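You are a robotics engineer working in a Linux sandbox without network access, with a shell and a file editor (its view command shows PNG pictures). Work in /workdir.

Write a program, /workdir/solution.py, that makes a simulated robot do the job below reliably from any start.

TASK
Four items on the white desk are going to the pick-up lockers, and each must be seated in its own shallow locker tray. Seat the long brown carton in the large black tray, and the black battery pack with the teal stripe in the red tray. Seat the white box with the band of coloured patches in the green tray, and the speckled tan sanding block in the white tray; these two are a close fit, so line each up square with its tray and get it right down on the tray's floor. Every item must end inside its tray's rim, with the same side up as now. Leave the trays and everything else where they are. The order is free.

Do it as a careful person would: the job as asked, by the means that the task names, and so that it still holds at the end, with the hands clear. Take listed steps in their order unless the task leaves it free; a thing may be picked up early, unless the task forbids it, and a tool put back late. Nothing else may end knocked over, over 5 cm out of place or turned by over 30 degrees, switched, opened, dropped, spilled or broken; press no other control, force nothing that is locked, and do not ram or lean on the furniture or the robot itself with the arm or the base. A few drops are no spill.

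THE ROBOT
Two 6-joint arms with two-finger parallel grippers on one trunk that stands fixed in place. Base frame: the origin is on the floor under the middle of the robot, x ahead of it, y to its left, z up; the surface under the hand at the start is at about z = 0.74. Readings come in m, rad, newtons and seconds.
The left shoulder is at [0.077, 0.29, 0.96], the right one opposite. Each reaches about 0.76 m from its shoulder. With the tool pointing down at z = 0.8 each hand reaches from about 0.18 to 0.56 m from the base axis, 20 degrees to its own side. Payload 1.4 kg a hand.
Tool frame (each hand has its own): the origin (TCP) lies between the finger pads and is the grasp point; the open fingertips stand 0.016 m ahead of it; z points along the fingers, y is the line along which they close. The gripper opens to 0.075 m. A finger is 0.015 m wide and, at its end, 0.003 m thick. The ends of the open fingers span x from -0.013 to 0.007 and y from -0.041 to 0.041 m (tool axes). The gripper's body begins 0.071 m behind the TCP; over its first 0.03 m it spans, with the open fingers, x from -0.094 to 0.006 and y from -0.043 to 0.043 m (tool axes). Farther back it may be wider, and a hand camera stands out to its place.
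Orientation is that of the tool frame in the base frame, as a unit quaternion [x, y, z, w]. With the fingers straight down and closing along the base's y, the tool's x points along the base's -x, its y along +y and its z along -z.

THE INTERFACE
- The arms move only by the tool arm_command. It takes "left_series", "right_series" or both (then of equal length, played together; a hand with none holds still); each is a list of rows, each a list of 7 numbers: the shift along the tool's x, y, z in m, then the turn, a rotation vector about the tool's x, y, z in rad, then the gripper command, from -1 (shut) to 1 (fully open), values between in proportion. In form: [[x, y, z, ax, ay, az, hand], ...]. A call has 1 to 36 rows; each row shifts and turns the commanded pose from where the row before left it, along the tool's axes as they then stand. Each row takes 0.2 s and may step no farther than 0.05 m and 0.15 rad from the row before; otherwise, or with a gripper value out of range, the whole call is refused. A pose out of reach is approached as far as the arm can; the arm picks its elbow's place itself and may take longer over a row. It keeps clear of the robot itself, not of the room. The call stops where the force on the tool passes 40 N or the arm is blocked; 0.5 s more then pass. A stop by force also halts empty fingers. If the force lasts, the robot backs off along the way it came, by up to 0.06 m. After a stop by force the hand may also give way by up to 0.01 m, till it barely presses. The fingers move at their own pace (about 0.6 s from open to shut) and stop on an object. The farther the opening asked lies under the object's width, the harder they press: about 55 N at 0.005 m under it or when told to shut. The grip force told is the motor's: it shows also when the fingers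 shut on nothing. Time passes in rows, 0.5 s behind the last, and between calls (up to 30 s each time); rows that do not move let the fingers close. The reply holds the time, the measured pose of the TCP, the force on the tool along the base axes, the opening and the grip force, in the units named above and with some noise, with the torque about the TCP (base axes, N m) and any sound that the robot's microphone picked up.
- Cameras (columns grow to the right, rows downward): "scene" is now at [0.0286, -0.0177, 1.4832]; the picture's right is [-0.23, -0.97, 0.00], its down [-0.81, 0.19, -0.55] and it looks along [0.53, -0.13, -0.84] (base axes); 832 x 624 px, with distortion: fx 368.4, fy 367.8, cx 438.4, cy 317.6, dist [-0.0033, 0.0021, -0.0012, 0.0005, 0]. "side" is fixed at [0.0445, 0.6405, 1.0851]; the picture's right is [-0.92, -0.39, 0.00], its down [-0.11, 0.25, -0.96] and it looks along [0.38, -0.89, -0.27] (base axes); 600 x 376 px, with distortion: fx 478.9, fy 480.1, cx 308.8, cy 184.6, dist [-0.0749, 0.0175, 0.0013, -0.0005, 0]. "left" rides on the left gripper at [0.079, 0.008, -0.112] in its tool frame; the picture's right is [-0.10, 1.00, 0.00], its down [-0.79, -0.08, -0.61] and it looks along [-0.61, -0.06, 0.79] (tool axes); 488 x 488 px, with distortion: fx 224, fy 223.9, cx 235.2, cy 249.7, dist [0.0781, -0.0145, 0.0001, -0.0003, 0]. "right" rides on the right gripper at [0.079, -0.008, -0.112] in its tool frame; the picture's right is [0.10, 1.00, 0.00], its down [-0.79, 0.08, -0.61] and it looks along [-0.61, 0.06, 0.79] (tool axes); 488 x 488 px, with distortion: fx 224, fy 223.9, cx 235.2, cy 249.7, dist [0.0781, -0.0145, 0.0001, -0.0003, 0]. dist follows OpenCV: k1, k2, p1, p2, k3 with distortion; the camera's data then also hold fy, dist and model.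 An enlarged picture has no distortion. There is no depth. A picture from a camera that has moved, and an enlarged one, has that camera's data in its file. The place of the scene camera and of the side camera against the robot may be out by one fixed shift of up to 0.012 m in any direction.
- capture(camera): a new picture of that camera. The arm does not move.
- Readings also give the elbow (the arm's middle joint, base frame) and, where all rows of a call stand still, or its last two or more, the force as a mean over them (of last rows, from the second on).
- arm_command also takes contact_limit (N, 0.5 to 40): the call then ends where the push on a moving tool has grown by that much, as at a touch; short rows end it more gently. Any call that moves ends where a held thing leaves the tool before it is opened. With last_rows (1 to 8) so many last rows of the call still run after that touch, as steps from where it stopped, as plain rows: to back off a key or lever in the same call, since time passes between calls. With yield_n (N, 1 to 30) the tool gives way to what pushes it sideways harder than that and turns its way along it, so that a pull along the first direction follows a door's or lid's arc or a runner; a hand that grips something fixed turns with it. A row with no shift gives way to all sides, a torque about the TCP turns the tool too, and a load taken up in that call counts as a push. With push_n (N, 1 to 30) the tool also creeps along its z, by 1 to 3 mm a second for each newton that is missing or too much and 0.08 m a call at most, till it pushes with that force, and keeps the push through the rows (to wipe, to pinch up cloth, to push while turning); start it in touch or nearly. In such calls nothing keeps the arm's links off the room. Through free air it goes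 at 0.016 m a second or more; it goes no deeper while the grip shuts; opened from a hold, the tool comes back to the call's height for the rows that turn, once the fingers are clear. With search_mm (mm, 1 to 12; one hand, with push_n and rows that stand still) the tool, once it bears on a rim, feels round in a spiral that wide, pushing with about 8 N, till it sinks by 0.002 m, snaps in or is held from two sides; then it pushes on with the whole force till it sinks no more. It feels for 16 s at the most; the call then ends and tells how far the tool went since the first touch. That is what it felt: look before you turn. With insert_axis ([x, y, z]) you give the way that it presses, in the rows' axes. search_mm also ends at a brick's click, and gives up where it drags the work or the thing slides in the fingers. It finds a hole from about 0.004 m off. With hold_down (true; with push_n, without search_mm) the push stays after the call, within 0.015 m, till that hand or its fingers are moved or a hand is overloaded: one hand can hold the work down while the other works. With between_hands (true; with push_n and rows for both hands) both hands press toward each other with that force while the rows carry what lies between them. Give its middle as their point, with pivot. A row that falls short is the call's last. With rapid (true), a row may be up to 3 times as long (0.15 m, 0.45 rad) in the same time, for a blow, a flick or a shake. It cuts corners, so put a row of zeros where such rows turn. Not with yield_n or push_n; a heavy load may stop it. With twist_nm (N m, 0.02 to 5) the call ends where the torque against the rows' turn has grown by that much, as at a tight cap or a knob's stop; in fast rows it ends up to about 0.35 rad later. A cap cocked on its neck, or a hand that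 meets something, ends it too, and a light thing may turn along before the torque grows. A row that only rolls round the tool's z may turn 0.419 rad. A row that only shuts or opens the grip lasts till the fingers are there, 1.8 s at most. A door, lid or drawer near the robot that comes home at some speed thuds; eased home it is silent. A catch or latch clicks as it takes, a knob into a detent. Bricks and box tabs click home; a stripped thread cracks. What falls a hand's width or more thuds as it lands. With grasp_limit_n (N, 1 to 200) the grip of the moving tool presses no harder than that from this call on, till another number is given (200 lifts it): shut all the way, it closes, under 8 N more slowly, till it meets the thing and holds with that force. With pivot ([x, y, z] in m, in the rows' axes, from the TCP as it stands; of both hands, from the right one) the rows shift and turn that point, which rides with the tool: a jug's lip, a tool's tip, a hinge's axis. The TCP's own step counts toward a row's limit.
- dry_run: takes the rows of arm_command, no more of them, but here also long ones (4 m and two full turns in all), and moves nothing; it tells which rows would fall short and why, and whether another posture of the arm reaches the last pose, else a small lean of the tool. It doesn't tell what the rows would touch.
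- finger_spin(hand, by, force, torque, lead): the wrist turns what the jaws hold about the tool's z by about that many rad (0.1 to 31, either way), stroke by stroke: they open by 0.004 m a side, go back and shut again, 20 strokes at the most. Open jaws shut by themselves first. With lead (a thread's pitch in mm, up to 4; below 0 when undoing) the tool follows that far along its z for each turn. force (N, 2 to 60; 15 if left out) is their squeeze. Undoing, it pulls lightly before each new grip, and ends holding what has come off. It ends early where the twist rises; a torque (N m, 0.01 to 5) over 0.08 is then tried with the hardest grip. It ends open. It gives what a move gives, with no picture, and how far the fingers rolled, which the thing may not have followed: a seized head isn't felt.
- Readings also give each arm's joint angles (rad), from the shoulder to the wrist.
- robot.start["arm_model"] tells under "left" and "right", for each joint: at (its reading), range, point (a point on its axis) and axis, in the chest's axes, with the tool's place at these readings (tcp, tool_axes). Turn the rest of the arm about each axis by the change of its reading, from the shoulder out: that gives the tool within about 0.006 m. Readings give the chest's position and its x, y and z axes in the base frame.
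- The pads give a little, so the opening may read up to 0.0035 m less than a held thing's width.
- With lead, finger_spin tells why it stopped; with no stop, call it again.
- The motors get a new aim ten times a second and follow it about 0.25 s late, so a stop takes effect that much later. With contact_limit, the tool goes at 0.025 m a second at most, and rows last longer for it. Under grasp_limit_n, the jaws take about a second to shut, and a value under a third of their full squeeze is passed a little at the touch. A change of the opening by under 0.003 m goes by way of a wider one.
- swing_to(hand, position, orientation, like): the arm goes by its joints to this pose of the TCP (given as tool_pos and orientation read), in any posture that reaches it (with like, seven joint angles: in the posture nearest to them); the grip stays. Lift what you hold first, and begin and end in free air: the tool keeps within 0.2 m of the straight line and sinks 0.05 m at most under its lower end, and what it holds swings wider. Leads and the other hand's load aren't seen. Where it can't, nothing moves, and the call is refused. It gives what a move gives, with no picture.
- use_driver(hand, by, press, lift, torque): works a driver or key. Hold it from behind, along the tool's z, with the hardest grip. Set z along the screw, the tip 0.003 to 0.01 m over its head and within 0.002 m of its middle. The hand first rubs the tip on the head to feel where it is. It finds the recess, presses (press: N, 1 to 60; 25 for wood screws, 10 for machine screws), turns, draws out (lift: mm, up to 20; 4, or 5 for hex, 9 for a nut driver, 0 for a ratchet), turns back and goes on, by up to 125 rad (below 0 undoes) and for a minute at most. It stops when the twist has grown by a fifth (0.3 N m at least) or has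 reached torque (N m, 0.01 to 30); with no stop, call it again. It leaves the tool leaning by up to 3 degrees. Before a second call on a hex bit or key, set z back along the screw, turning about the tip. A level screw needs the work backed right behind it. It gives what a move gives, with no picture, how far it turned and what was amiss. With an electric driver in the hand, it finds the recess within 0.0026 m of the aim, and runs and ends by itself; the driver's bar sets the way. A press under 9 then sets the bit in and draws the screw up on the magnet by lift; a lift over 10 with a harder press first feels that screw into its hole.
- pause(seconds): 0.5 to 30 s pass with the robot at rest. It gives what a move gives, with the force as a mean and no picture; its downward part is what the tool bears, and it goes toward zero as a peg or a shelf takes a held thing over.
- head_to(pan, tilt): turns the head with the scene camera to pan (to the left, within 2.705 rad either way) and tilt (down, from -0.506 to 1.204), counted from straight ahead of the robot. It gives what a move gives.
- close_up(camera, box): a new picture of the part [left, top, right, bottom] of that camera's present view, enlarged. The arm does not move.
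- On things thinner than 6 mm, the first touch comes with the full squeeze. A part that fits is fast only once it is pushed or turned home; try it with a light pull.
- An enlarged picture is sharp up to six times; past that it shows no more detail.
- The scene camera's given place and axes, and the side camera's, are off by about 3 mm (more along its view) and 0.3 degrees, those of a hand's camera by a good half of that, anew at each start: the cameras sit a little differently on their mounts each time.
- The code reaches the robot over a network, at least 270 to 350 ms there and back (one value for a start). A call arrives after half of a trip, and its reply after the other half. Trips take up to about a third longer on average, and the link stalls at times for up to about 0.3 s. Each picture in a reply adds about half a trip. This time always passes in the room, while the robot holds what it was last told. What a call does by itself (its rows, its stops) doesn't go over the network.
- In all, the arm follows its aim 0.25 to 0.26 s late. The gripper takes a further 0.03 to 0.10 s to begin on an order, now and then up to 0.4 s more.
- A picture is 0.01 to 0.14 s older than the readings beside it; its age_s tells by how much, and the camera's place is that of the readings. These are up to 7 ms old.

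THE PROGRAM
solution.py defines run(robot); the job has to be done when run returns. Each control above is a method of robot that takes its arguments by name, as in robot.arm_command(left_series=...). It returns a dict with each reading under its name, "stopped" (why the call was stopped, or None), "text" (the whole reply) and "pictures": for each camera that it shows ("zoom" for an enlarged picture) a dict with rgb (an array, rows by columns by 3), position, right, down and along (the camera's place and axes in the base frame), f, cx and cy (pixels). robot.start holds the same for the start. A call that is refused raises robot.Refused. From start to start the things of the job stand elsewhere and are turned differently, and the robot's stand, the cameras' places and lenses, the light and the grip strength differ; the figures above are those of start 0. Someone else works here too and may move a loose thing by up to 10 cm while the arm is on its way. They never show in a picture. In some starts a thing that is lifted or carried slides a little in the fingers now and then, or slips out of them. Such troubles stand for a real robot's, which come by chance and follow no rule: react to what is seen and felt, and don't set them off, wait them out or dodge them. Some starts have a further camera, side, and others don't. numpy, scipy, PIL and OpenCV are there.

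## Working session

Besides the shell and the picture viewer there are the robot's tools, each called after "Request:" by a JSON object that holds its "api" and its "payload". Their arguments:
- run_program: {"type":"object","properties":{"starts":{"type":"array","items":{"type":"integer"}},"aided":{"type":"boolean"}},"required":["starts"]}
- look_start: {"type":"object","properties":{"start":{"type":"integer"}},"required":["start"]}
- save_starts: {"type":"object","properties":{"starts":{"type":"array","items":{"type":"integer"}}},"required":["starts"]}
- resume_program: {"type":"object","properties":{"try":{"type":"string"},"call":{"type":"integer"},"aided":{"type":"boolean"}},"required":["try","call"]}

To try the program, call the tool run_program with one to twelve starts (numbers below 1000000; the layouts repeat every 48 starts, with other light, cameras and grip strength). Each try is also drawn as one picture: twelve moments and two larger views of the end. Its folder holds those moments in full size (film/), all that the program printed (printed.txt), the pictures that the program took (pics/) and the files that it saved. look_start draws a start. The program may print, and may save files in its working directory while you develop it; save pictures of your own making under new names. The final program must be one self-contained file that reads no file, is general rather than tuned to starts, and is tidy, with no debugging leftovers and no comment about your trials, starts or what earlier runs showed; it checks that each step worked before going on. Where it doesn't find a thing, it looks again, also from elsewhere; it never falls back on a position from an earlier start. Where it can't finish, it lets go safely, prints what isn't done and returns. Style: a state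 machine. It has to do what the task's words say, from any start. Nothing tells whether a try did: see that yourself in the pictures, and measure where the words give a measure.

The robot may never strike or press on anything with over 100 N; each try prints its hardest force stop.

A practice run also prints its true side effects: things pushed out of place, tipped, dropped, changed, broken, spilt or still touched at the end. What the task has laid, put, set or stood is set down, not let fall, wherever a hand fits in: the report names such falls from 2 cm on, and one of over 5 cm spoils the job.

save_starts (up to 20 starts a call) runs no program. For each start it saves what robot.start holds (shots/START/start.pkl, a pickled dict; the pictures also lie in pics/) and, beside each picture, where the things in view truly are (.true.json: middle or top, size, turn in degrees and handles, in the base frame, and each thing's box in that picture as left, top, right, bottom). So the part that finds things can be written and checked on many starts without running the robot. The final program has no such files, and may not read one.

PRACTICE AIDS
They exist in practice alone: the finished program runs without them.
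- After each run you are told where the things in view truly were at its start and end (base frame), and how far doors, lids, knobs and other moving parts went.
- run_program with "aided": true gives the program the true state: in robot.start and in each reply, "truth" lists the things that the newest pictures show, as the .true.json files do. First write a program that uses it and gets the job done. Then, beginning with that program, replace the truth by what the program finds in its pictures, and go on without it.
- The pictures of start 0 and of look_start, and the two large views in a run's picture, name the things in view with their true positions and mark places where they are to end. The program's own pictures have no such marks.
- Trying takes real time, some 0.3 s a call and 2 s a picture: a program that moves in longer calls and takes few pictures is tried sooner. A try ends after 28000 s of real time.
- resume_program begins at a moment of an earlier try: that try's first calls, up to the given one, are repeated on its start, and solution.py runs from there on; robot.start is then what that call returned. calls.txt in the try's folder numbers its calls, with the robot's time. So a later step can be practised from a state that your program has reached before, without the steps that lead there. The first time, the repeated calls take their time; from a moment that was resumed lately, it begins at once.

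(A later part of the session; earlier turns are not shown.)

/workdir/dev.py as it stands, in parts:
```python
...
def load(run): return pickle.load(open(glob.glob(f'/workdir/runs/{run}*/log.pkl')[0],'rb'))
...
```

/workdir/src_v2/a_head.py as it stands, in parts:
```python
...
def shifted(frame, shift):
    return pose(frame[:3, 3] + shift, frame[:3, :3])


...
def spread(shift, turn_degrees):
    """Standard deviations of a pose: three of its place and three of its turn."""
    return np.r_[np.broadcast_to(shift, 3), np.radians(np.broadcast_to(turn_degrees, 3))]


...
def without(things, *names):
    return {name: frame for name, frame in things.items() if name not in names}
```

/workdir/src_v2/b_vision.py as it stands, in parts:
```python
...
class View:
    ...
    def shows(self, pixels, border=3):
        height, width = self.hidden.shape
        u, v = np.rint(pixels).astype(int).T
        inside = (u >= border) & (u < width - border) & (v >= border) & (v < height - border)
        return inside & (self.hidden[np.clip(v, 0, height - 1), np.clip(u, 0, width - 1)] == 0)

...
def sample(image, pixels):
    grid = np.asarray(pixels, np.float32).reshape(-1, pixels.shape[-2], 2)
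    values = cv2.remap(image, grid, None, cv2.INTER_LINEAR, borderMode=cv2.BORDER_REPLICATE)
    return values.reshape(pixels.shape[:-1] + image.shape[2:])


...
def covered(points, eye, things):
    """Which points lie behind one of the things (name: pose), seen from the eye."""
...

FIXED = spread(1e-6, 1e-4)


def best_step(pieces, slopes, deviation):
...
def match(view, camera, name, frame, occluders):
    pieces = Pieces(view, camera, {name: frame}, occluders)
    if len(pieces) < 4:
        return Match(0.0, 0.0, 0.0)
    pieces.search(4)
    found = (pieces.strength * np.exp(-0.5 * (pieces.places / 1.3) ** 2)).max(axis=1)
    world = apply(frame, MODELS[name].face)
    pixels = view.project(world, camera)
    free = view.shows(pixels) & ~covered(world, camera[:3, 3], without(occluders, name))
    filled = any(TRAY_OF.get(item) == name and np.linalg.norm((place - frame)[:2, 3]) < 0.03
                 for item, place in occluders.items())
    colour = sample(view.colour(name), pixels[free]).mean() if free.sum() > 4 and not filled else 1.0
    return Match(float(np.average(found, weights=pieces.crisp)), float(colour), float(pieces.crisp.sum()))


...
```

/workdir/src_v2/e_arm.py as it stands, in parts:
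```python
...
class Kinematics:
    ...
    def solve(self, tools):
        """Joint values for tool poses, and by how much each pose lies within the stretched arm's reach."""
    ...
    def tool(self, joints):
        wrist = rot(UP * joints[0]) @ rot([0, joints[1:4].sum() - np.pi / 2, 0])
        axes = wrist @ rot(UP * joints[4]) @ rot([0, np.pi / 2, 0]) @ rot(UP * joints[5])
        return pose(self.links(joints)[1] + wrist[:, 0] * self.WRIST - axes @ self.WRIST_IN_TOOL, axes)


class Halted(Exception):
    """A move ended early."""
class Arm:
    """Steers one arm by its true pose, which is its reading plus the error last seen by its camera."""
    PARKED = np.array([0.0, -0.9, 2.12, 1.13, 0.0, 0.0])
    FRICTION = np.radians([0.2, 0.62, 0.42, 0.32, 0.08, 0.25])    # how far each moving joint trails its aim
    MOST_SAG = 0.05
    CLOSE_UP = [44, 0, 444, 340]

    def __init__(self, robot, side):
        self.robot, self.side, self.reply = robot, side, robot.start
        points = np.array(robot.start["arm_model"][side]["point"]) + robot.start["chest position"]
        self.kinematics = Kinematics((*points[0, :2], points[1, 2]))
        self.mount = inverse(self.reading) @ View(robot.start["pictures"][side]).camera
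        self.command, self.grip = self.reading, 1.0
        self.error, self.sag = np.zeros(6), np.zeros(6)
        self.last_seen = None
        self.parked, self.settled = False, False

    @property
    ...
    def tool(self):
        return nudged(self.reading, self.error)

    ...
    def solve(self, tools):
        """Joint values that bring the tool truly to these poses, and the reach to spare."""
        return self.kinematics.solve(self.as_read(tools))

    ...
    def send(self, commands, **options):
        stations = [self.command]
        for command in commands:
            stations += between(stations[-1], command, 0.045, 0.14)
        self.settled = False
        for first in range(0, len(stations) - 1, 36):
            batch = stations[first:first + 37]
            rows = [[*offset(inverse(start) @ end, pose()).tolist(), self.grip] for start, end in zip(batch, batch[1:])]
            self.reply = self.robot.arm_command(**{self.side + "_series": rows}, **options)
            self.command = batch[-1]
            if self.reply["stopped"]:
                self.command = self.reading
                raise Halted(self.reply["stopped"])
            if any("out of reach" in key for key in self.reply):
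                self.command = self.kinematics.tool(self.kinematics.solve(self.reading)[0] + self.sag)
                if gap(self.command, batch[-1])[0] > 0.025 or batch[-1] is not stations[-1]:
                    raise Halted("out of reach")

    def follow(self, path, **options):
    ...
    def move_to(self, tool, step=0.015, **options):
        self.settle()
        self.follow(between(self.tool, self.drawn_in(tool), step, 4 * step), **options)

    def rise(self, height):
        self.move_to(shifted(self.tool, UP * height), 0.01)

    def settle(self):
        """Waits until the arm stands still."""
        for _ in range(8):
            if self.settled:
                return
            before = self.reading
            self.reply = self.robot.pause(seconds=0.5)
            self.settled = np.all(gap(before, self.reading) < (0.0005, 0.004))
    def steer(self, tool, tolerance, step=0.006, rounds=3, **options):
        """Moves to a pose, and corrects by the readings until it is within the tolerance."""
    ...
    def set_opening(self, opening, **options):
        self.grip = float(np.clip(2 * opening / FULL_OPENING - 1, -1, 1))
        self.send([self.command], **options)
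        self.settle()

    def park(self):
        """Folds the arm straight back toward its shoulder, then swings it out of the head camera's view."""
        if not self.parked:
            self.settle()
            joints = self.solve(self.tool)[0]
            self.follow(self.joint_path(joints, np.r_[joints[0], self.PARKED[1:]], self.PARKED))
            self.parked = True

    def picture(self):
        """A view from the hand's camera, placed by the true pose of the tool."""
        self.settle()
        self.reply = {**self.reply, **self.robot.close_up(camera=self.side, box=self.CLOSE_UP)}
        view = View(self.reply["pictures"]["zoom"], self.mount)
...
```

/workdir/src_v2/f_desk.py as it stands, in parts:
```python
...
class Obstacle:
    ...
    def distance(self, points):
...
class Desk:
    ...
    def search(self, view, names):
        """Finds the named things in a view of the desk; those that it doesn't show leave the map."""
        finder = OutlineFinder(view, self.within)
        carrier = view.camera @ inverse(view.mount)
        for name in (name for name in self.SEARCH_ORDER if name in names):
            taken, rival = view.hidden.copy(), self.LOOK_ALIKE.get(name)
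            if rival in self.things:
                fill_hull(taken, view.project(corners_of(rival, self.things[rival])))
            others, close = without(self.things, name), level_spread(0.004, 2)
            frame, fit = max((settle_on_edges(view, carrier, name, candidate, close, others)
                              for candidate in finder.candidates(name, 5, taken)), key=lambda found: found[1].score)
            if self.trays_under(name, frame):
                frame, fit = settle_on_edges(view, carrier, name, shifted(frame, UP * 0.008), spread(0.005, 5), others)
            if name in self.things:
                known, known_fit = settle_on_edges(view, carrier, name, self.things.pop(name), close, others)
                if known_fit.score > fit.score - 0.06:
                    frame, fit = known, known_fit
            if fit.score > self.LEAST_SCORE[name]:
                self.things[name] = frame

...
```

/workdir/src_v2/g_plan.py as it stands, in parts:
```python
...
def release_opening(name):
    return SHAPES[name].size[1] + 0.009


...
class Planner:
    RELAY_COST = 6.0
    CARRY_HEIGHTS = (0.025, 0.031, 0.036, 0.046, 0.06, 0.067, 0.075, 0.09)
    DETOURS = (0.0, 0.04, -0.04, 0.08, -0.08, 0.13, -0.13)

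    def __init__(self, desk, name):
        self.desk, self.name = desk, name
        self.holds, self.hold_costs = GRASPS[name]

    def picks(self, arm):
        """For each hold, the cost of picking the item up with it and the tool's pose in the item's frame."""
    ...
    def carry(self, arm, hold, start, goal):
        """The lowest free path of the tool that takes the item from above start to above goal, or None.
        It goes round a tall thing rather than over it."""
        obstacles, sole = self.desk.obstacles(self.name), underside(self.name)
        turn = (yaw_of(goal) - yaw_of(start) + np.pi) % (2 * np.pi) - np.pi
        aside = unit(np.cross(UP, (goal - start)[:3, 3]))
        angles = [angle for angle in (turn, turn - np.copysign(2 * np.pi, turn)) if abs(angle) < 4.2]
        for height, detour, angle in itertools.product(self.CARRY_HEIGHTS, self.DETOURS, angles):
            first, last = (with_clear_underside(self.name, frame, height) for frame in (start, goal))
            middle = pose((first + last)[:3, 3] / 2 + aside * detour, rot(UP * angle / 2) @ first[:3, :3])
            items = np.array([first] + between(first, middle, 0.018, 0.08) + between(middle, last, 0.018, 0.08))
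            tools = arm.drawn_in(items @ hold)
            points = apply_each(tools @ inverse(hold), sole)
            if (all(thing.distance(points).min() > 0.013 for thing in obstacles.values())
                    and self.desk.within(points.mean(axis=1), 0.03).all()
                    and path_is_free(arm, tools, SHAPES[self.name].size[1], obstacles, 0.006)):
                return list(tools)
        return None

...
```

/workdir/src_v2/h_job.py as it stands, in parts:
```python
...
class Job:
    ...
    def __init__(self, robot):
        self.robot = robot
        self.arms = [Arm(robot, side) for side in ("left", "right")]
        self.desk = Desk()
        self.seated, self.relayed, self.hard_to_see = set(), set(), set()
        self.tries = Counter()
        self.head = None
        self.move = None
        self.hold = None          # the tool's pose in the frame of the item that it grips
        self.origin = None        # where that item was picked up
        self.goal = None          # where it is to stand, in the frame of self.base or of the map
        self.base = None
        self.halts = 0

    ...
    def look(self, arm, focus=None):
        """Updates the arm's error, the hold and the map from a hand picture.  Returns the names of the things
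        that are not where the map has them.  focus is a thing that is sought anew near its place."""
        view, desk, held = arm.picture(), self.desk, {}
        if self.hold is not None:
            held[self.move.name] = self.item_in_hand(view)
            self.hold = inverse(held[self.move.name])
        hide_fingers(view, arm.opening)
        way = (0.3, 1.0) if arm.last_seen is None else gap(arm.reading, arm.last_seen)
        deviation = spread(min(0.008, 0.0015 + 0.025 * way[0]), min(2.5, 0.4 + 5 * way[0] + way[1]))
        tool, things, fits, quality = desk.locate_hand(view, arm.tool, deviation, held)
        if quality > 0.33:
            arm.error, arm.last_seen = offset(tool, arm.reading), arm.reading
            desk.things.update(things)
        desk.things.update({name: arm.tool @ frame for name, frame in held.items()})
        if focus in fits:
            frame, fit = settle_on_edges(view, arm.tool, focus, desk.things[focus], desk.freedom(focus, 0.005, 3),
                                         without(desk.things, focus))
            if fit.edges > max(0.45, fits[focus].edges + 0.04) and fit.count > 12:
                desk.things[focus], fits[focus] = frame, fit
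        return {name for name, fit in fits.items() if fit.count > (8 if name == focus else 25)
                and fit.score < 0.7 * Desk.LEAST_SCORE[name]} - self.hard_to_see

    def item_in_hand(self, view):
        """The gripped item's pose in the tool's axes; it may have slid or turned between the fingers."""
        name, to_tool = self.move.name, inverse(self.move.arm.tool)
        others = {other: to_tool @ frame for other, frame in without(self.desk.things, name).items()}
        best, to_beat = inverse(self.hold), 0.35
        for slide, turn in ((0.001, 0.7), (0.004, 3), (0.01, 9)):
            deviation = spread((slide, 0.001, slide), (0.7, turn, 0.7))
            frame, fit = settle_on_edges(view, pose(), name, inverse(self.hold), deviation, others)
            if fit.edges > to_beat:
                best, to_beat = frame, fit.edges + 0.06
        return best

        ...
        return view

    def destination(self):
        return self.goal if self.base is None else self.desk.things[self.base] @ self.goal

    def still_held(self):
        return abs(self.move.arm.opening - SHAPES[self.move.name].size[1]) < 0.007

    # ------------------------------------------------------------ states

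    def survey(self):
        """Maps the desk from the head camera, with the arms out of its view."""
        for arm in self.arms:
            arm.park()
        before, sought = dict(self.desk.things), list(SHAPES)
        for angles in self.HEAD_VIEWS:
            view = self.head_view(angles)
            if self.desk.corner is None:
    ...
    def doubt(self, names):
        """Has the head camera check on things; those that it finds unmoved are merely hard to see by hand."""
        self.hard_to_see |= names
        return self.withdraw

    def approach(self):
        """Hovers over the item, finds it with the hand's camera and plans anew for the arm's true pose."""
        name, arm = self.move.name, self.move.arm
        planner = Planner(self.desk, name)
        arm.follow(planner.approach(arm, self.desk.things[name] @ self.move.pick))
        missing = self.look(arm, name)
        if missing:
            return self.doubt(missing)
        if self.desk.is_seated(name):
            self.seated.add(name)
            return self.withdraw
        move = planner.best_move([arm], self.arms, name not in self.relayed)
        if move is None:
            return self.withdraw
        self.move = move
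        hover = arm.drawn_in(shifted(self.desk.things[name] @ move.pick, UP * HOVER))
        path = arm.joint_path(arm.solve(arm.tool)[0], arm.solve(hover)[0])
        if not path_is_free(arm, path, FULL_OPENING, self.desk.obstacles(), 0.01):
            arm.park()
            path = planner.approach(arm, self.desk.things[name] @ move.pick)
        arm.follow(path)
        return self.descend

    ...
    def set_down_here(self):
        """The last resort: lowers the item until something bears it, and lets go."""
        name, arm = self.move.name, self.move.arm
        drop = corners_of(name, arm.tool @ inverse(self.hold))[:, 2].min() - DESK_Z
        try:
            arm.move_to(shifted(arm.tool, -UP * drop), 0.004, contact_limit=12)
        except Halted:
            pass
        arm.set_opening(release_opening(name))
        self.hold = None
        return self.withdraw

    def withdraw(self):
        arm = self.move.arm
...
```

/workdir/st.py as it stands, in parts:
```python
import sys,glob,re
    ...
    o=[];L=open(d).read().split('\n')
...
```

View /workdir/v/a.png

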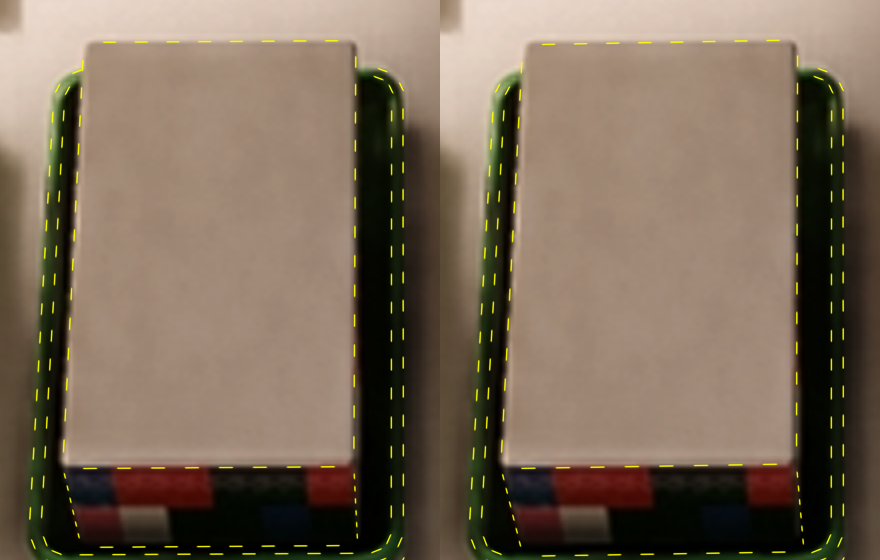

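```bash
cd /workdir && python - <<'EOF'
def sub(path, old, new, count=1):
    s=open(path).read()
    assert old in s, (path, old[:60])
    open(path,'w').write(s.replace(old,new,count))
E='src/e_arm.py'; H='src/h_job.py'
sub(E,'[0.2, 0.62, 0.42, 0.32, 0.08, 0.25]','[0.19, 0.68, 0.34, 0.28, 0.2, 0.21]')
sub(E,'MOST_SAG = 0.05','MOST_SAG = 0.1')
sub(E,'''            if self.reply["stopped"]:
                self.command = self.reading
                raise Halted(self.reply["stopped"])
            if any("out of reach" in key for key in self.reply):
                self.command = self.kinematics.tool(self.kinematics.solve(self.reading)[0] + self.sag)
                if gap(self.command, batch[-1])[0] > 0.025 or batch[-1] is not stations[-1]:
                    raise Halted("out of reach")
''','''            fell_short = any("out of reach" in key for key in self.reply)
            if self.reply["stopped"] or (fell_short and gap(self.command, self.reading)[0] > 0.05):
                self.command = self.reading
                raise Halted(self.reply["stopped"] or "out of reach")
''')
sub(E,'''    def rise(self, height):
        self.move_to(shifted(self.tool, UP * height), 0.01)
''','''    def rise(self, height):
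        self.settle()
        self.steer(shifted(self.tool, UP * height), 0.008, 0.01, 2)

    def relax(self):
        """Aims the motors at where the tool is, so that it neither presses nor bears its load."""
        self.settle()
        self.send([self.reading])
        self.sag = np.zeros(6)
''')
sub(E,'''            self.parked = True

''','''            self.parked = True
            self.settle()
            if gap(self.command, self.reading)[0] > 0.008:
                self.command = self.reading

''')
sub('src/b_vision.py','''    free = view.shows(pixels) & ~covered(world, camera[:3, 3], without(occluders, name))
''','''    free = view.shows(pixels) & ~covered(world, camera[:3, 3], without(occluders, name))
    free &= sample(view.smooth, pixels)[:, :2].min(axis=1) < GLARE
''')
sub('src/b_vision.py','''FIXED = spread(1e-6, 1e-4)
''','''FIXED = spread(1e-6, 1e-4)
GLARE = 240    # pixels this bright have lost their colour
''')
sub('src/f_desk.py','known_fit.score > fit.score - 0.06','known_fit.score > 0.85 * fit.score')
sub('src/g_plan.py','(0.025, 0.031, 0.036, 0.046, 0.06, 0.067, 0.075, 0.09)','(0.028, 0.033, 0.037, 0.051, 0.062, 0.069, 0.075, 0.09)')
sub('src/g_plan.py','thing.distance(points).min() > 0.013','thing.distance(points).min() > 0.016')
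sub(H,'''        for slide, turn in ((0.001, 0.7), (0.004, 3), (0.01, 9)):
            deviation = spread((slide, 0.001, slide), (0.7, turn, 0.7))
''','''        for slide, swivel, skew in ((0.001, 0.7, 0.7), (0.004, 3, 1.5), (0.01, 9, 3)):
            deviation = spread((slide, 0.001, slide), (skew, swivel, skew))
''')
sub(H,'''            missing = self.look(arm, name)
            if missing:
                return self.doubt(missing)
            arm.steer(''','''            if name in self.look(arm, name):
                return self.doubt({name})
            arm.steer(''')
sub(H,'''        missing = self.look(arm, name)
        if missing:
            return self.doubt(missing)
        if self.desk.is_seated''','''        missing = self.look(arm, name)
        for _ in range(2):
            if not arm.located:
                arm.move_to(shifted(arm.tool, (-0.02, 0, 0.02)))
                missing = self.look(arm, name)
        if missing:
            return self.doubt(missing)
        if self.desk.is_seated''')
sub(H,'''        if quality > 0.33:
            arm.error''','''        arm.located = quality > 0.33
        if arm.located:
            arm.error''')
sub(E,'''        self.last_seen = None
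        self.parked, self.settled = False, False
''','''        self.last_seen = None    # the reading at which the camera last found the tool's true pose
        self.located = self.parked = self.settled = False
''')
sub(H,'''        name, arm = self.move.name, self.move.arm
        arm.set_opening(release_opening(name))
        self.hold = None
        if self.base is None and''','''        name, arm = self.move.name, self.move.arm
        arm.relax()
        arm.set_opening(release_opening(name))
        self.hold = None
        if self.base is None and''')
sub(H,'''            self.seated.add(name)
        return self.survey
''','''            self.seated.add(name)
            self.hard_to_see.clear()
        return self.survey
''')
sub(H,'''        except Halted:
            pass
        arm.set_opening(release_opening(name))
        self.hold = None
        return self.withdraw
''','''        except Halted:
            pass
        arm.relax()
        arm.set_opening(release_opening(name))
        self.lose_item()
        return self.withdraw
''')
sub(H,'''        self.hold = None
        return self.withdraw if self.halts < 8 else None
''','''        if self.hold is not None:
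            self.lose_item()
        return self.withdraw if self.halts < 8 else None
''')
sub(H,'''    # ------------------------------------------------------------ states
''','''    def lose_item(self):
        """The item has left the hand, and only a survey can tell where it lies."""
        self.hold = None
        del self.desk.things[self.move.name]

    # ------------------------------------------------------------ states
''')
EOF
./build.sh; sed -n '/align sanding/,/inspect sanding/p' runs/009_start3/out.txt | cut -c1-250 | sed 's/lag \[[^]]*\] //; s/sag \[[^]]*\] //' | grep -v look#
```

```text
1660 solution.py
[91 t=169] align sanding block
      F [4.6, 0.4, -1.4] w 0.0613 hold [-10.2  -0.5  31.3] d [ 0.6  0.4 -0.5]mm [-0.7  0.  -0.8]d | in tray [ 3.9 -2.3 32.1] yaw -0.4 h [29.7 28.  28.1 26.4] true-mine [-1.9  0.1  2.9]
        mv 2 [-4.2  1.8 -5.2] miss [ 0.4 -0.4  2.1]mm [ 0.1 -0.3  0.2]d F [2.7, -0.2, -1.3]
        mv 1 [-0.4  0.4 -2.1] miss [-0.1  0.6  0.7]mm [ 0.1 -0.3  0.3]d F [1.1, -0.1, 2.1]
      F [1.1, -0.1, 2.1] w 0.0613 hold [-10.1  -0.3  31.2] d [ 0.1  0.1 -0.1]mm [-0.  -0.1 -0.1]d | in tray [-0.4 -0.8 28.2] yaw 0.1 h [24.2 24.1 24.4 24.3] true-mine [-2.5  0.5  1.8]
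[98 t=176] tuck_in sanding block
        mv 6 [-0.1  0.8  1.5] miss [ 0.6 -1.4 -0.7]mm [ 0.4 -0.6  0. ]d F [-3.3, -0.5, -0.1]
        mv 3 [ -0.6   1.4 -12.3] miss [-2.5  0.5 -1. ]mm [-0.1  0.4 -0.2]d F [-1.5, -2.0, 0.6]
        mv 1 [ 2.5 -0.5  1. ] miss [-0.3 -0.3 -0.8]mm [-0.4  0.1 -0. ]d F [-2.0, 0.7, 0.4]
      F [-2.0, 0.7, 0.4] w 0.0613 hold [-11.   -0.7  32. ] d [-0.9 -0.3  0.8]mm [0.3 0.  0.5]d | in tray [-3.6 -0.5 11.7] yaw -0.7 h [15.  14.1  1.4  0.5] true-mine [-2.2 -0.1  3.4]
        mv 2 [ 5.5 -0.6  4. ] miss [ 0.3 -0.5 -0.4]mm [-0.1  0.1 -0.2]d F [-2.1, 0.6, -0.6]
      F [-2.1, 0.6, -0.6] w 0.0613 hold [-11.5  -0.8  32.4] d [-0.4 -0.1  0.5]mm [0.7 0.  0. ]d | in tray [ 2.9 -0.3 14.6] yaw -0.1 h [18.1 17.2  4.1  3.1] true-mine [-2.9  0.2  4.5]
[108 t=190] lower sanding block
        mv 9 [ -6.4   0.4 -12.8] miss [0.3 1.  1. ]mm [0.  0.  0.3]d F [2.7, 0.0, -1.5]
      F [2.7, 0.0, -1.5] w 0.0613 hold [-10.9  -0.8  32.1] d [ 0.6  0.  -0.3]mm [-0.5  0.4  0. ]d | in tray [0.3 2.1 8. ] yaw -0.5 h [3.3 4.1 3.8 4.7] true-mine [-2.3 -1.1  2. ]
        mv 2 [ 0.5 -1.8 -6.9] miss [0.3 1.5 2.5]mm [ 0.  -0.4 -0.1]d F [-3.0, 1.2, 4.4]
      F [-3.0, 1.2, 4.4] w 0.0613 hold [-10.5  -1.   31.9] d [ 0.4 -0.2 -0.2]mm [ 0.4 -0.4  0.3]d | in tray [0.2 0.8 4.4] yaw -0.7 h [0.4 0.2 0.6 0.5] true-mine [-0.1 -0.8  1.6]
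[114 t=198] release sanding block
        mv 8 [ 0.  0. 75.] miss [ 0.8 -0.3 -1.9]mm [-0.1  0.1 -0. ]d F [0.3, 0.5, -2.4]
[118 t=205] inspect sanding block
```

Request:
{"api": "run_program", "payload": {"starts": [7,8,10,11,16,19], "aided": true}}

```text
start 7: the program ran to its end; ended at 470 s after 284 calls; force stops 0; side effects: none; picture: runs/011_start7/film.png
truly, at the start (base frame, m): small carton middle [0.421, -0.103, 0.766], turned -180.0 degrees; scrap tray top [0.471, -0.251, 0.744], turned -178.0 degrees; box of colour swatches middle [0.474, 0.0, 0.762], turned 89.0 degrees; pass tray top [0.37, -0.005, 0.744], turned 0.0 degrees; sanding block middle [0.651, 0.103, 0.755], turned -142.0 degrees; bearing tray top [0.353, 0.096, 0.744], turned -177.0 degrees; battery pack middle [0.675, -0.126, 0.765], turned -2.0 degrees; reject tray top [0.57, -0.12, 0.744], turned -90.0 degrees; scrap tray middle [0.471, -0.251, 0.75], turned -178.0 degrees; bearing tray middle [0.353, 0.096, 0.748], turned -177.0 degrees; pass tray middle [0.37, -0.005, 0.748], turned 0.0 degrees; reject tray middle [0.57, -0.12, 0.748], turned -90.0 degrees; printed feather ornament middle [0.467, 0.277, 0.804], turned -30.0 degrees; hair spray can cap middle [0.485, 0.45, 0.963], turned -82.0 degrees; computer mouse middle [0.515, 0.35, 0.763], turned -65.0 degrees; hair spray can middle [0.485, 0.45, 0.855], turned -82.0 degrees
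truly, at the end (base frame, m): small carton middle [0.469, -0.252, 0.77], turned -179.0 degrees; scrap tray top [0.471, -0.251, 0.744], turned -178.0 degrees; box of colour swatches middle [0.37, -0.005, 0.766], turned 0.0 degrees; pass tray top [0.37, -0.003, 0.744], turned 0.0 degrees; sanding block middle [0.364, 0.095, 0.759], turned -176.0 degrees; bearing tray top [0.362, 0.095, 0.744], turned -176.0 degrees; battery pack middle [0.57, -0.121, 0.769], turned 2.0 degrees; reject tray top [0.57, -0.12, 0.744], turned -90.0 degrees; hair spray can cap middle [0.485, 0.45, 0.963], turned -82.0 degrees; left tent flap middle [0.361, -0.627, 1.138], turned to 0.0 degrees (shut 0.0, open 88.0); printed feather ornament middle [0.467, 0.277, 0.804], turned -30.0 degrees; hair spray can middle [0.485, 0.45, 0.855], turned -82.0 degrees; bearing tray middle [0.362, 0.095, 0.748], turned -176.0 degrees; scrap tray middle [0.471, -0.251, 0.75], turned -178.0 degrees; computer mouse middle [0.515, 0.35, 0.763], turned -65.0 degrees
truly, parts that move: left tent flap turns from 0 (shut) to 88 (open) degrees: 0 at the start, 0 to 0 on the way, 0 at the end; left tent left zip slides from 0 (shut) to 637 (open) mm: 0 at the start, 0 to 0 on the way, 0 at the end; table lamp switch turns from -19 (shut) to 19 (open) degrees: 19 at the start, 19 to 19 on the way, 19 at the end; left tent hem turns from 0 (shut) to 88 (open) degrees: 0 at the start, 0 to 0 on the way, 0 at the end
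All four items are seated.

start 8: the program ran to its end; ended at 542 s after 332 calls; force stops 0; side effects: none; picture: runs/011_start8/film.png
truly, at the start (base frame, m): small carton middle [0.486, -0.108, 0.766], turned -2.0 degrees; scrap tray top [0.392, -0.268, 0.744], turned 159.0 degrees; box of colour swatches middle [0.531, 0.0, 0.762], turned 88.0 degrees; pass tray top [0.37, -0.005, 0.744], turned 0.0 degrees; sanding block middle [0.52, 0.1, 0.755], turned 0.0 degrees; bearing tray top [0.356, 0.096, 0.744], turned -3.0 degrees; battery pack middle [0.645, 0.076, 0.765], turned 41.0 degrees; reject tray top [0.662, -0.178, 0.744], turned -8.0 degrees; scrap tray middle [0.392, -0.268, 0.75], turned 159.0 degrees; bearing tray middle [0.356, 0.096, 0.748], turned -3.0 degrees; pass tray middle [0.37, -0.005, 0.748], turned 0.0 degrees; printed feather ornament middle [0.467, 0.277, 0.804], turned -30.0 degrees; hair spray can cap middle [0.485, 0.45, 0.963], turned -82.0 degrees; computer mouse middle [0.515, 0.35, 0.763], turned -65.0 degrees; reject tray middle [0.662, -0.178, 0.748], turned -8.0 degrees; hair spray can middle [0.485, 0.45, 0.855], turned -82.0 degrees
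truly, at the end (base frame, m): small carton middle [0.396, -0.271, 0.77], turned -21.0 degrees; scrap tray top [0.394, -0.268, 0.744], turned 159.0 degrees; box of colour swatches middle [0.367, -0.004, 0.766], turned 0.0 degrees; pass tray top [0.368, -0.004, 0.744], turned 1.0 degrees; sanding block middle [0.355, 0.095, 0.759], turned -3.0 degrees; bearing tray top [0.357, 0.096, 0.744], turned -3.0 degrees; battery pack middle [0.666, -0.175, 0.769], turned -96.0 degrees; reject tray top [0.662, -0.178, 0.744], turned -8.0 degrees; hair spray can cap middle [0.485, 0.45, 0.963], turned -82.0 degrees; scrap tray middle [0.394, -0.268, 0.75], turned 159.0 degrees; left tent flap middle [0.361, -0.627, 1.138], turned to 0.0 degrees (shut 0.0, open 88.0); printed feather ornament middle [0.467, 0.277, 0.804], turned -30.0 degrees; hair spray can middle [0.485, 0.45, 0.855], turned -82.0 degrees; bearing tray middle [0.357, 0.096, 0.748], turned -3.0 degrees; computer mouse middle [0.515, 0.35, 0.763], turned -65.0 degrees
truly, parts that move: left tent flap turns from 0 (shut) to 88 (open) degrees: 0 at the start, 0 to 0 on the way, 0 at the end; table lamp switch turns from -19 (shut) to 19 (open) degrees: 19 at the start, 19 to 19 on the way, 19 at the end; left tent hem turns from 0 (shut) to 88 (open) degrees: 0 at the start, 0 to 0 on the way, 0 at the end
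All four items are seated.

start 10: the program ran to its end; ended at 446 s after 261 calls; force stops 0; side effects: none; picture: runs/011_start10/film.png
truly, at the start (base frame, m): small carton middle [0.404, -0.139, 0.766], turned 172.0 degrees; scrap tray top [0.42, -0.26, 0.744], turned 0.0 degrees; box of colour swatches middle [0.572, -0.064, 0.762], turned 175.0 degrees; pass tray top [0.387, -0.021, 0.744], turned -34.0 degrees; sanding block middle [0.57, 0.089, 0.755], turned -80.0 degrees; bearing tray top [0.389, 0.106, 0.744], turned 178.0 degrees; battery pack middle [0.699, 0.044, 0.765], turned -113.0 degrees; reject tray top [0.629, -0.227, 0.744], turned -10.0 degrees; bearing tray middle [0.389, 0.106, 0.748], turned 178.0 degrees; scrap tray middle [0.42, -0.26, 0.75], turned 0.0 degrees; pass tray middle [0.387, -0.021, 0.748], turned -34.0 degrees; printed feather ornament middle [0.467, 0.277, 0.804], turned -30.0 degrees; reject tray middle [0.629, -0.227, 0.748], turned -10.0 degrees; computer mouse middle [0.515, 0.35, 0.763], turned -65.0 degrees; hair spray can cap middle [0.485, 0.45, 0.963], turned -82.0 degrees; hair spray can middle [0.485, 0.45, 0.855], turned -82.0 degrees
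truly, at the end (base frame, m): small carton middle [0.42, -0.26, 0.77], turned 180.0 degrees; scrap tray top [0.42, -0.26, 0.744], turned 0.0 degrees; box of colour swatches middle [0.386, -0.021, 0.766], turned 146.0 degrees; pass tray top [0.387, -0.021, 0.744], turned -34.0 degrees; sanding block middle [0.39, 0.108, 0.759], turned -180.0 degrees; bearing tray top [0.39, 0.106, 0.744], turned 179.0 degrees; battery pack middle [0.624, -0.229, 0.769], turned -100.0 degrees; reject tray top [0.629, -0.227, 0.744], turned -10.0 degrees; hair spray can cap middle [0.485, 0.45, 0.963], turned -82.0 degrees; left tent flap middle [0.361, -0.627, 1.138], turned to 0.0 degrees (shut 0.0, open 88.0); printed feather ornament middle [0.467, 0.277, 0.804], turned -30.0 degrees; hair spray can middle [0.485, 0.45, 0.855], turned -82.0 degrees; scrap tray middle [0.42, -0.26, 0.75], turned 0.0 degrees; bearing tray middle [0.39, 0.106, 0.748], turned 179.0 degrees; computer mouse middle [0.515, 0.35, 0.763], turned -65.0 degrees
truly, parts that move: left tent flap turns from 0 (shut) to 88 (open) degrees: 0 at the start, 0 to 0 on the way, 0 at the end; table lamp switch turns from -19 (shut) to 19 (open) degrees: 19 at the start, 19 to 19 on the way, 19 at the end; left tent hem turns from 0 (shut) to 88 (open) degrees: 0 at the start, 0 to 0 on the way, 0 at the end
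All four items are seated.

start 11: the program ran to its end; ended at 547 s after 337 calls; force stops 0; side effects: none; picture: runs/011_start11/film.png
truly, at the start (base frame, m): small carton middle [0.468, -0.067, 0.766], turned -15.0 degrees; scrap tray top [0.458, -0.23, 0.744], turned -166.0 degrees; box of colour swatches middle [0.56, 0.045, 0.762], turned 0.0 degrees; pass tray top [0.42, 0.045, 0.744], turned 0.0 degrees; sanding block middle [0.618, 0.159, 0.755], turned -23.0 degrees; bearing tray top [0.42, 0.145, 0.744], turned 0.0 degrees; battery pack middle [0.697, 0.035, 0.765], turned -144.0 degrees; reject tray top [0.629, -0.137, 0.744], turned 84.0 degrees; bearing tray middle [0.42, 0.145, 0.748], turned 0.0 degrees; scrap tray middle [0.458, -0.23, 0.75], turned -166.0 degrees; printed feather ornament middle [0.517, 0.327, 0.804], turned -30.0 degrees; pass tray middle [0.42, 0.045, 0.748], turned 0.0 degrees; computer mouse middle [0.565, 0.4, 0.763], turned -65.0 degrees; reject tray middle [0.629, -0.137, 0.748], turned 84.0 degrees; hair spray can cap middle [0.535, 0.5, 0.963], turned -82.0 degrees; hair spray can middle [0.535, 0.5, 0.855], turned -82.0 degrees
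truly, at the end (base frame, m): small carton middle [0.458, -0.228, 0.77], turned 13.0 degrees; scrap tray top [0.458, -0.23, 0.744], turned -166.0 degrees; box of colour swatches middle [0.42, 0.044, 0.766], turned 0.0 degrees; pass tray top [0.42, 0.045, 0.744], turned 0.0 degrees; sanding block middle [0.419, 0.146, 0.759], turned 1.0 degrees; bearing tray top [0.421, 0.145, 0.744], turned 0.0 degrees; battery pack middle [0.624, -0.138, 0.769], turned -6.0 degrees; reject tray top [0.629, -0.137, 0.744], turned 84.0 degrees; left tent flap middle [0.411, -0.577, 1.138], turned to 0.0 degrees (shut 0.0, open 88.0); hair spray can cap middle [0.535, 0.5, 0.963], turned -82.0 degrees; printed feather ornament middle [0.517, 0.327, 0.804], turned -30.0 degrees; bearing tray middle [0.421, 0.145, 0.748], turned 0.0 degrees; scrap tray middle [0.458, -0.23, 0.75], turned -166.0 degrees; hair spray can middle [0.535, 0.5, 0.855], turned -82.0 degrees; left tent hem middle [0.411, -0.578, 0.78], turned to 0.0 degrees (shut 0.0, open 88.0)
truly, parts that move: left tent flap turns from 0 (shut) to 88 (open) degrees: 0 at the start, 0 to 0 on the way, 0 at the end; left tent hem turns from 0 (shut) to 88 (open) degrees: 0 at the start, 0 to 0 on the way, 0 at the end; table lamp switch turns from -19 (shut) to 19 (open) degrees: 19 at the start, 19 to 19 on the way, 19 at the end; computer tower power button slides from 0 (shut) to 3 (open) mm: -0 at the start, -0 to -0 on the way, -0 at the end
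All four items are seated.

start 16: the program ran to its end; ended at 627 s after 372 calls; force stops 0; side effects: bearing tray tipped; sander on the floor; bearing tray was pushed out of place; bearing tray was dropped, not set down; picture: runs/011_start16/film.png
truly, at the start (base frame, m): small carton middle [0.388, -0.062, 0.766], turned -12.0 degrees; scrap tray top [0.418, -0.228, 0.744], turned -167.0 degrees; box of colour swatches middle [0.51, 0.045, 0.762], turned 0.0 degrees; pass tray top [0.37, 0.045, 0.744], turned 0.0 degrees; sanding block middle [0.507, 0.155, 0.755], turned -58.0 degrees; bearing tray top [0.37, 0.145, 0.744], turned 0.0 degrees; battery pack middle [0.693, 0.025, 0.765], turned -147.0 degrees; reject tray top [0.678, -0.093, 0.744], turned 15.0 degrees; bearing tray middle [0.37, 0.145, 0.748], turned 0.0 degrees; pass tray middle [0.37, 0.045, 0.748], turned 0.0 degrees; printed feather ornament middle [0.467, 0.327, 0.804], turned -30.0 degrees; scrap tray middle [0.418, -0.228, 0.75], turned -167.0 degrees; computer mouse middle [0.515, 0.4, 0.763], turned -65.0 degrees; hair spray can cap middle [0.485, 0.5, 0.963], turned -82.0 degrees; hair spray can middle [0.485, 0.5, 0.855], turned -82.0 degrees; table lamp middle [0.695, 0.456, 0.981], turned -76.0 degrees
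truly, at the end (base frame, m): small carton middle [0.417, -0.227, 0.77], turned 14.0 degrees; scrap tray top [0.418, -0.228, 0.744], turned -167.0 degrees; box of colour swatches middle [0.367, 0.043, 0.766], turned 0.0 degrees; pass tray top [0.37, 0.042, 0.744], turned 1.0 degrees; sanding block middle [0.021, 1.063, 0.015], turned -109.0 degrees; battery pack middle [0.675, -0.094, 0.769], turned -76.0 degrees; reject tray top [0.678, -0.093, 0.744], turned 15.0 degrees; left tent flap middle [0.361, -0.577, 1.138], turned to 0.0 degrees (shut 0.0, open 88.0); hair spray can cap middle [0.485, 0.5, 0.963], turned -82.0 degrees; left tent left zip middle [0.351, -0.358, 1.413], slid to 0.0 (shut 0.0, open 0.637); printed feather ornament middle [0.467, 0.327, 0.804], turned -30.0 degrees; scrap tray middle [0.418, -0.228, 0.75], turned -167.0 degrees; hair spray can middle [0.485, 0.5, 0.855], turned -82.0 degrees; left tent hem middle [0.361, -0.578, 0.78], turned to 0.0 degrees (shut 0.0, open 88.0); computer mouse middle [0.515, 0.4, 0.763], turned -65.0 degrees; pass tray middle [0.37, 0.042, 0.748], turned 1.0 degrees
truly, parts that move: left tent flap turns from 0 (shut) to 88 (open) degrees: 0 at the start, 0 to 0 on the way, 0 at the end; left tent left zip slides from 0 (shut) to 637 (open) mm: 0 at the start, 0 to 0 on the way, 0 at the end; left tent hem turns from 0 (shut) to 88 (open) degrees: 0 at the start, 0 to 0 on the way, 0 at the end; computer tower power button slides from 0 (shut) to 3 (open) mm: -0 at the start, -0 to -0 on the way, -0 at the end; table lamp switch turns from -19 (shut) to 19 (open) degrees: 19 at the start, 19 to 19 on the way, 19 at the end
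Not done: the sanding block is not seated in the white tray.

start 19: the program ran to its end; ended at 1742 s after 1047 calls; force stops 4, the hardest at 45 N; side effects: pass tray tipped; card box on the floor; pass tray was pushed out of place; scrap tray was pushed out of place; bearing tray was pushed out of place; pass tray was dropped, not set down; picture: runs/011_start19/film.png
truly, at the start (base frame, m): small carton middle [0.376, -0.151, 0.766], turned -176.0 degrees; scrap tray top [0.41, -0.278, 0.744], turned 16.0 degrees; box of colour swatches middle [0.495, -0.038, 0.762], turned 170.0 degrees; pass tray top [0.365, -0.015, 0.744], turned -3.0 degrees; sanding block middle [0.617, 0.11, 0.755], turned -91.0 degrees; bearing tray top [0.37, 0.095, 0.744], turned 0.0 degrees; battery pack middle [0.685, -0.058, 0.765], turned -117.0 degrees; reject tray top [0.61, -0.197, 0.744], turned 14.0 degrees; bearing tray middle [0.37, 0.095, 0.748], turned 0.0 degrees; pass tray middle [0.365, -0.015, 0.748], turned -3.0 degrees; printed feather ornament middle [0.467, 0.277, 0.804], turned -30.0 degrees; scrap tray middle [0.41, -0.278, 0.75], turned 16.0 degrees; computer mouse middle [0.515, 0.35, 0.763], turned -65.0 degrees; reject tray middle [0.61, -0.197, 0.748], turned 14.0 degrees; hair spray can cap middle [0.485, 0.45, 0.963], turned -82.0 degrees; hair spray can middle [0.485, 0.45, 0.855], turned -82.0 degrees
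truly, at the end (base frame, m): small carton middle [0.321, -0.185, 0.77], turned 173.0 degrees; scrap tray top [0.325, -0.205, 0.744], turned -6.0 degrees; box of colour swatches middle [0.07, -0.266, 0.022], turned -172.0 degrees; pass tray top [0.1, -0.245, 0.058], turned -11.0 degrees; sanding block middle [0.451, 0.068, 0.755], turned -90.0 degrees; bearing tray top [0.31, 0.092, 0.744], turned 5.0 degrees; battery pack middle [0.609, -0.197, 0.769], turned -76.0 degrees; reject tray top [0.611, -0.197, 0.744], turned 13.0 degrees; hair spray can cap middle [0.485, 0.45, 0.963], turned -82.0 degrees; scrap tray middle [0.325, -0.205, 0.75], turned -6.0 degrees; left tent flap middle [0.361, -0.627, 1.138], turned to 0.0 degrees (shut 0.0, open 88.0); printed feather ornament middle [0.467, 0.277, 0.804], turned -30.0 degrees; hair spray can middle [0.485, 0.45, 0.855], turned -82.0 degrees; left tent left zip middle [0.351, -0.408, 1.413], slid to 0.0 (shut 0.0, open 0.637); bearing tray middle [0.31, 0.092, 0.748], turned 5.0 degrees; computer mouse middle [0.515, 0.35, 0.763], turned -65.0 degrees
truly, parts that move: left tent flap turns from 0 (shut) to 88 (open) degrees: 0 at the start, 0 to 0 on the way, 0 at the end; left tent left zip slides from 0 (shut) to 637 (open) mm: 0 at the start, 0 to 0 on the way, 0 at the end; table lamp switch turns from -19 (shut) to 19 (open) degrees: 19 at the start, 19 to 19 on the way, 19 at the end; left tent hem turns from 0 (shut) to 88 (open) degrees: 0 at the start, 0 to 0 on the way, 0 at the end
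Not done: the white box is not seated in the green tray.
Not done: the sanding block is not seated in the white tray.
Not done: the carton is not seated in the black tray.
```

```bash
cd /workdir && python st.py 011 && ls runs/011_start16 runs/011_start19 && wc -l src/*.py
```

```text
011_start7 box:r15/s7/r55/c9 block:l55/s7/r27/c9 arton:r10/s0/r117/c3 ttery:r45/s20/r15/c22 !STOPPED 201 stopped in row 8 (right hand): the arm was blocked (hand on something outside) RECOVER@201 WITHDRAW@203 ttery:r45/s20/r11/c23 look#38 {'red tray'} END calls 284 t 469.4 cpu 38.1 qmin 0.00
011_start8 box:r30/s0/r29/c4 !STOPPED 38 stopped in row 16 (right hand): the held thing left the tool; the commanded pos RECOVER@38 WITHDRAW@39 box:r20/s0/r49/c3 block:l20/s0/r66/c3 arton:r35/s0/r177/c3 ttery:l50/s0/r46/c16> ttery:r45/s0/r61/c4 END calls 332 t 541.3 cpu 43.1 qmin 0.46
011_start10 box:r30/s0/r47/c3 block:l-10/s0/r20/c6 arton:r10/s0/r147/c3 ttery:l55/s0/r33/c18> caon:0.71(MOVED 9) ttery:r30/s0/r112/c3 END calls 261 t 445.3 cpu 36.3 qmin 0.00
011_start11 box:l30/s0/r60/c4 block:l30/s0/r53/c4 arton:r10/s0/r63/c4 ttery:l55/s7/r23/c25> !STOPPED 210 stopped in row 9 (left hand): the held thing left the tool; the commanded pose RECOVER@210 WITHDRAW@212 ttery:l55/s0/r33/c23> ttery:r25/s0/r124/c10 END calls 337 t 546.4 cpu 41.8 qmin 0.34
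011_start16 box:l20/s0/r59/c5 block:l10/s0/r57/c3 look#19 {'white tray', 'sanding block'} SEARCH_BY_HAND@137 look#23 {'battery'} arton:r5/s0/r105/c4 SEARCH_BY_HAND@204 !KEY 205 heard thud, thud, thud, thud ttery:l55/s7/r17/c21> SEARCH_BY_HAND@287 ttery:r50/s0/r118/c5 END calls 372 t 626.1 cpu 50.5 qmin 0.35
011_start19 box:r20/s0/r64/c2 look#8 {'green tray', 'white box'} SEARCH_BY_HAND@66 look#14 {'red tray', 'battery'} block:l0/s14/r15/c13 look#17 {'sanding block'} WITHDRAW@92 sack:0.71(MOVED 99) SEARCH_BY_HAND@111 look#21 {'white box'} look#23 {'red tray', 'battery'} block:l40/s0/r30/c4 look#35 {'white box'} !KEY 193 heard thud, thud, thud blay:0.41(MOVED 53) SEARCH_BY_HAND@201 look#43 {'white box'} WITHDRAW@217 arton:r0/s0/r152/c5 !STOPPED 255 stopped in row 8 (right hand): the held thing left the tool; the commanded pos RECOVER@255 WITHDRAW@257 arton:r0/s0/r145/c5 !STOPPED 320 stopped in row 2 (right hand): the arm was blocked (forearm on something outsi RECOVER@320 PUT_BACK@321 !STOPPED 337 stopped in row 5 (right hand): the force on the tool passed its limit at 42 N  RECOVER@337 PUT_BACK@338 !STOPPED 342 stopped in row 8 (right hand): the force on the tool passed its limit at 41 N  RECOVER@342 SET_DOWN_HERE@343 !STOPPED 344 stopped in row 3 (right hand): the force on the tool changed by as much as was WITHDRAW@348 look#67 {'carton'} arton:r0/s7/r191/c7 !STOPPED 387 stopped in row 5 (right hand): the held thing left the tool; the commanded pos RECOVER@387 WITHDRAW@389 ttery:r45/s10/r13/c13 !STOPPED 440 stopped in row 1 (right hand): the held thing left the tool; the commanded pos RECOVER@440 WITHDRAW@441 ttery:r40/s7/r18/c10 look#93 {'white box'} WITHDRAW@529 block:l0/s7/r76/c16 REALIGN@607 REALIGN@656 whay:0.77(MOVED 62) block:l15/s0/r96/c18> look#137 {'white box'}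 look#143 {'white box'} arton:r0/s7/r150/c8 !STOPPED 879 stopped in row 7 (right hand): the force on the tool changed by as much as was RECOVER@879 PUT_BACK@880 !STOPPED 889 stopped in row 13 (right hand): the force on the tool passed its limit at 41 N RECOVER@889 PUT_BACK@890 !STOPPED 897 stopped in row 7 (right hand): the force on the tool passed its limit at 45 N  RECOVER@897 SET_DOWN_HERE@899 !STOPPED 900 stopped in row 4 (right hand): the force on the tool changed by as much as was WITHDRAW@904 blay:0.48(MOVED 111) look#160 {'sanding block', 'carton', 'black tray', 'white box'} look#161 {'sanding block', 'black tray'} look#162 {'red tray', 'battery', 'black tray', 'white box'} WITHDRAW@954 blay:0.49(MOVED 32) caon:0.64(MOVED 34) look#166 {'sanding block'} look#167 {'sanding block', 'black tray'} look#168 {'black tray'} WITHDRAW@980 blay:0.52(MOVED 24) caon:0.67(MOVED 19) look#172 {'sanding block', 'white tray'} look#173 {'sanding block', 'white tray'} look#174 {'sanding block'} WITHDRAW@1007 sack:0.73(MOVED 20) look#178 {'sanding block'} look#179 {'sanding block'} look#180 {'sanding block'} WITHDRAW@1031 END calls 1047 t 1740.4 cpu 20 qmin 0.04
runs/011_start16:
calls.txt
film
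film.png
log.pkl
moves.pkl
out.txt
pics
printed.txt
solution.py

runs/011_start19:
calls.txt
film
film.png
log.pkl
moves.pkl
out.txt
pics
printed.txt
solution.py
  141 src/a_head.py
  345 src/b_vision.py
   96 src/c_survey.py
   39 src/d_hand.py
  202 src/e_arm.py
  130 src/f_desk.py
  231 src/g_plan.py
  398 src/h_job.py
   78 src/z_dev.py
 1660 total
```

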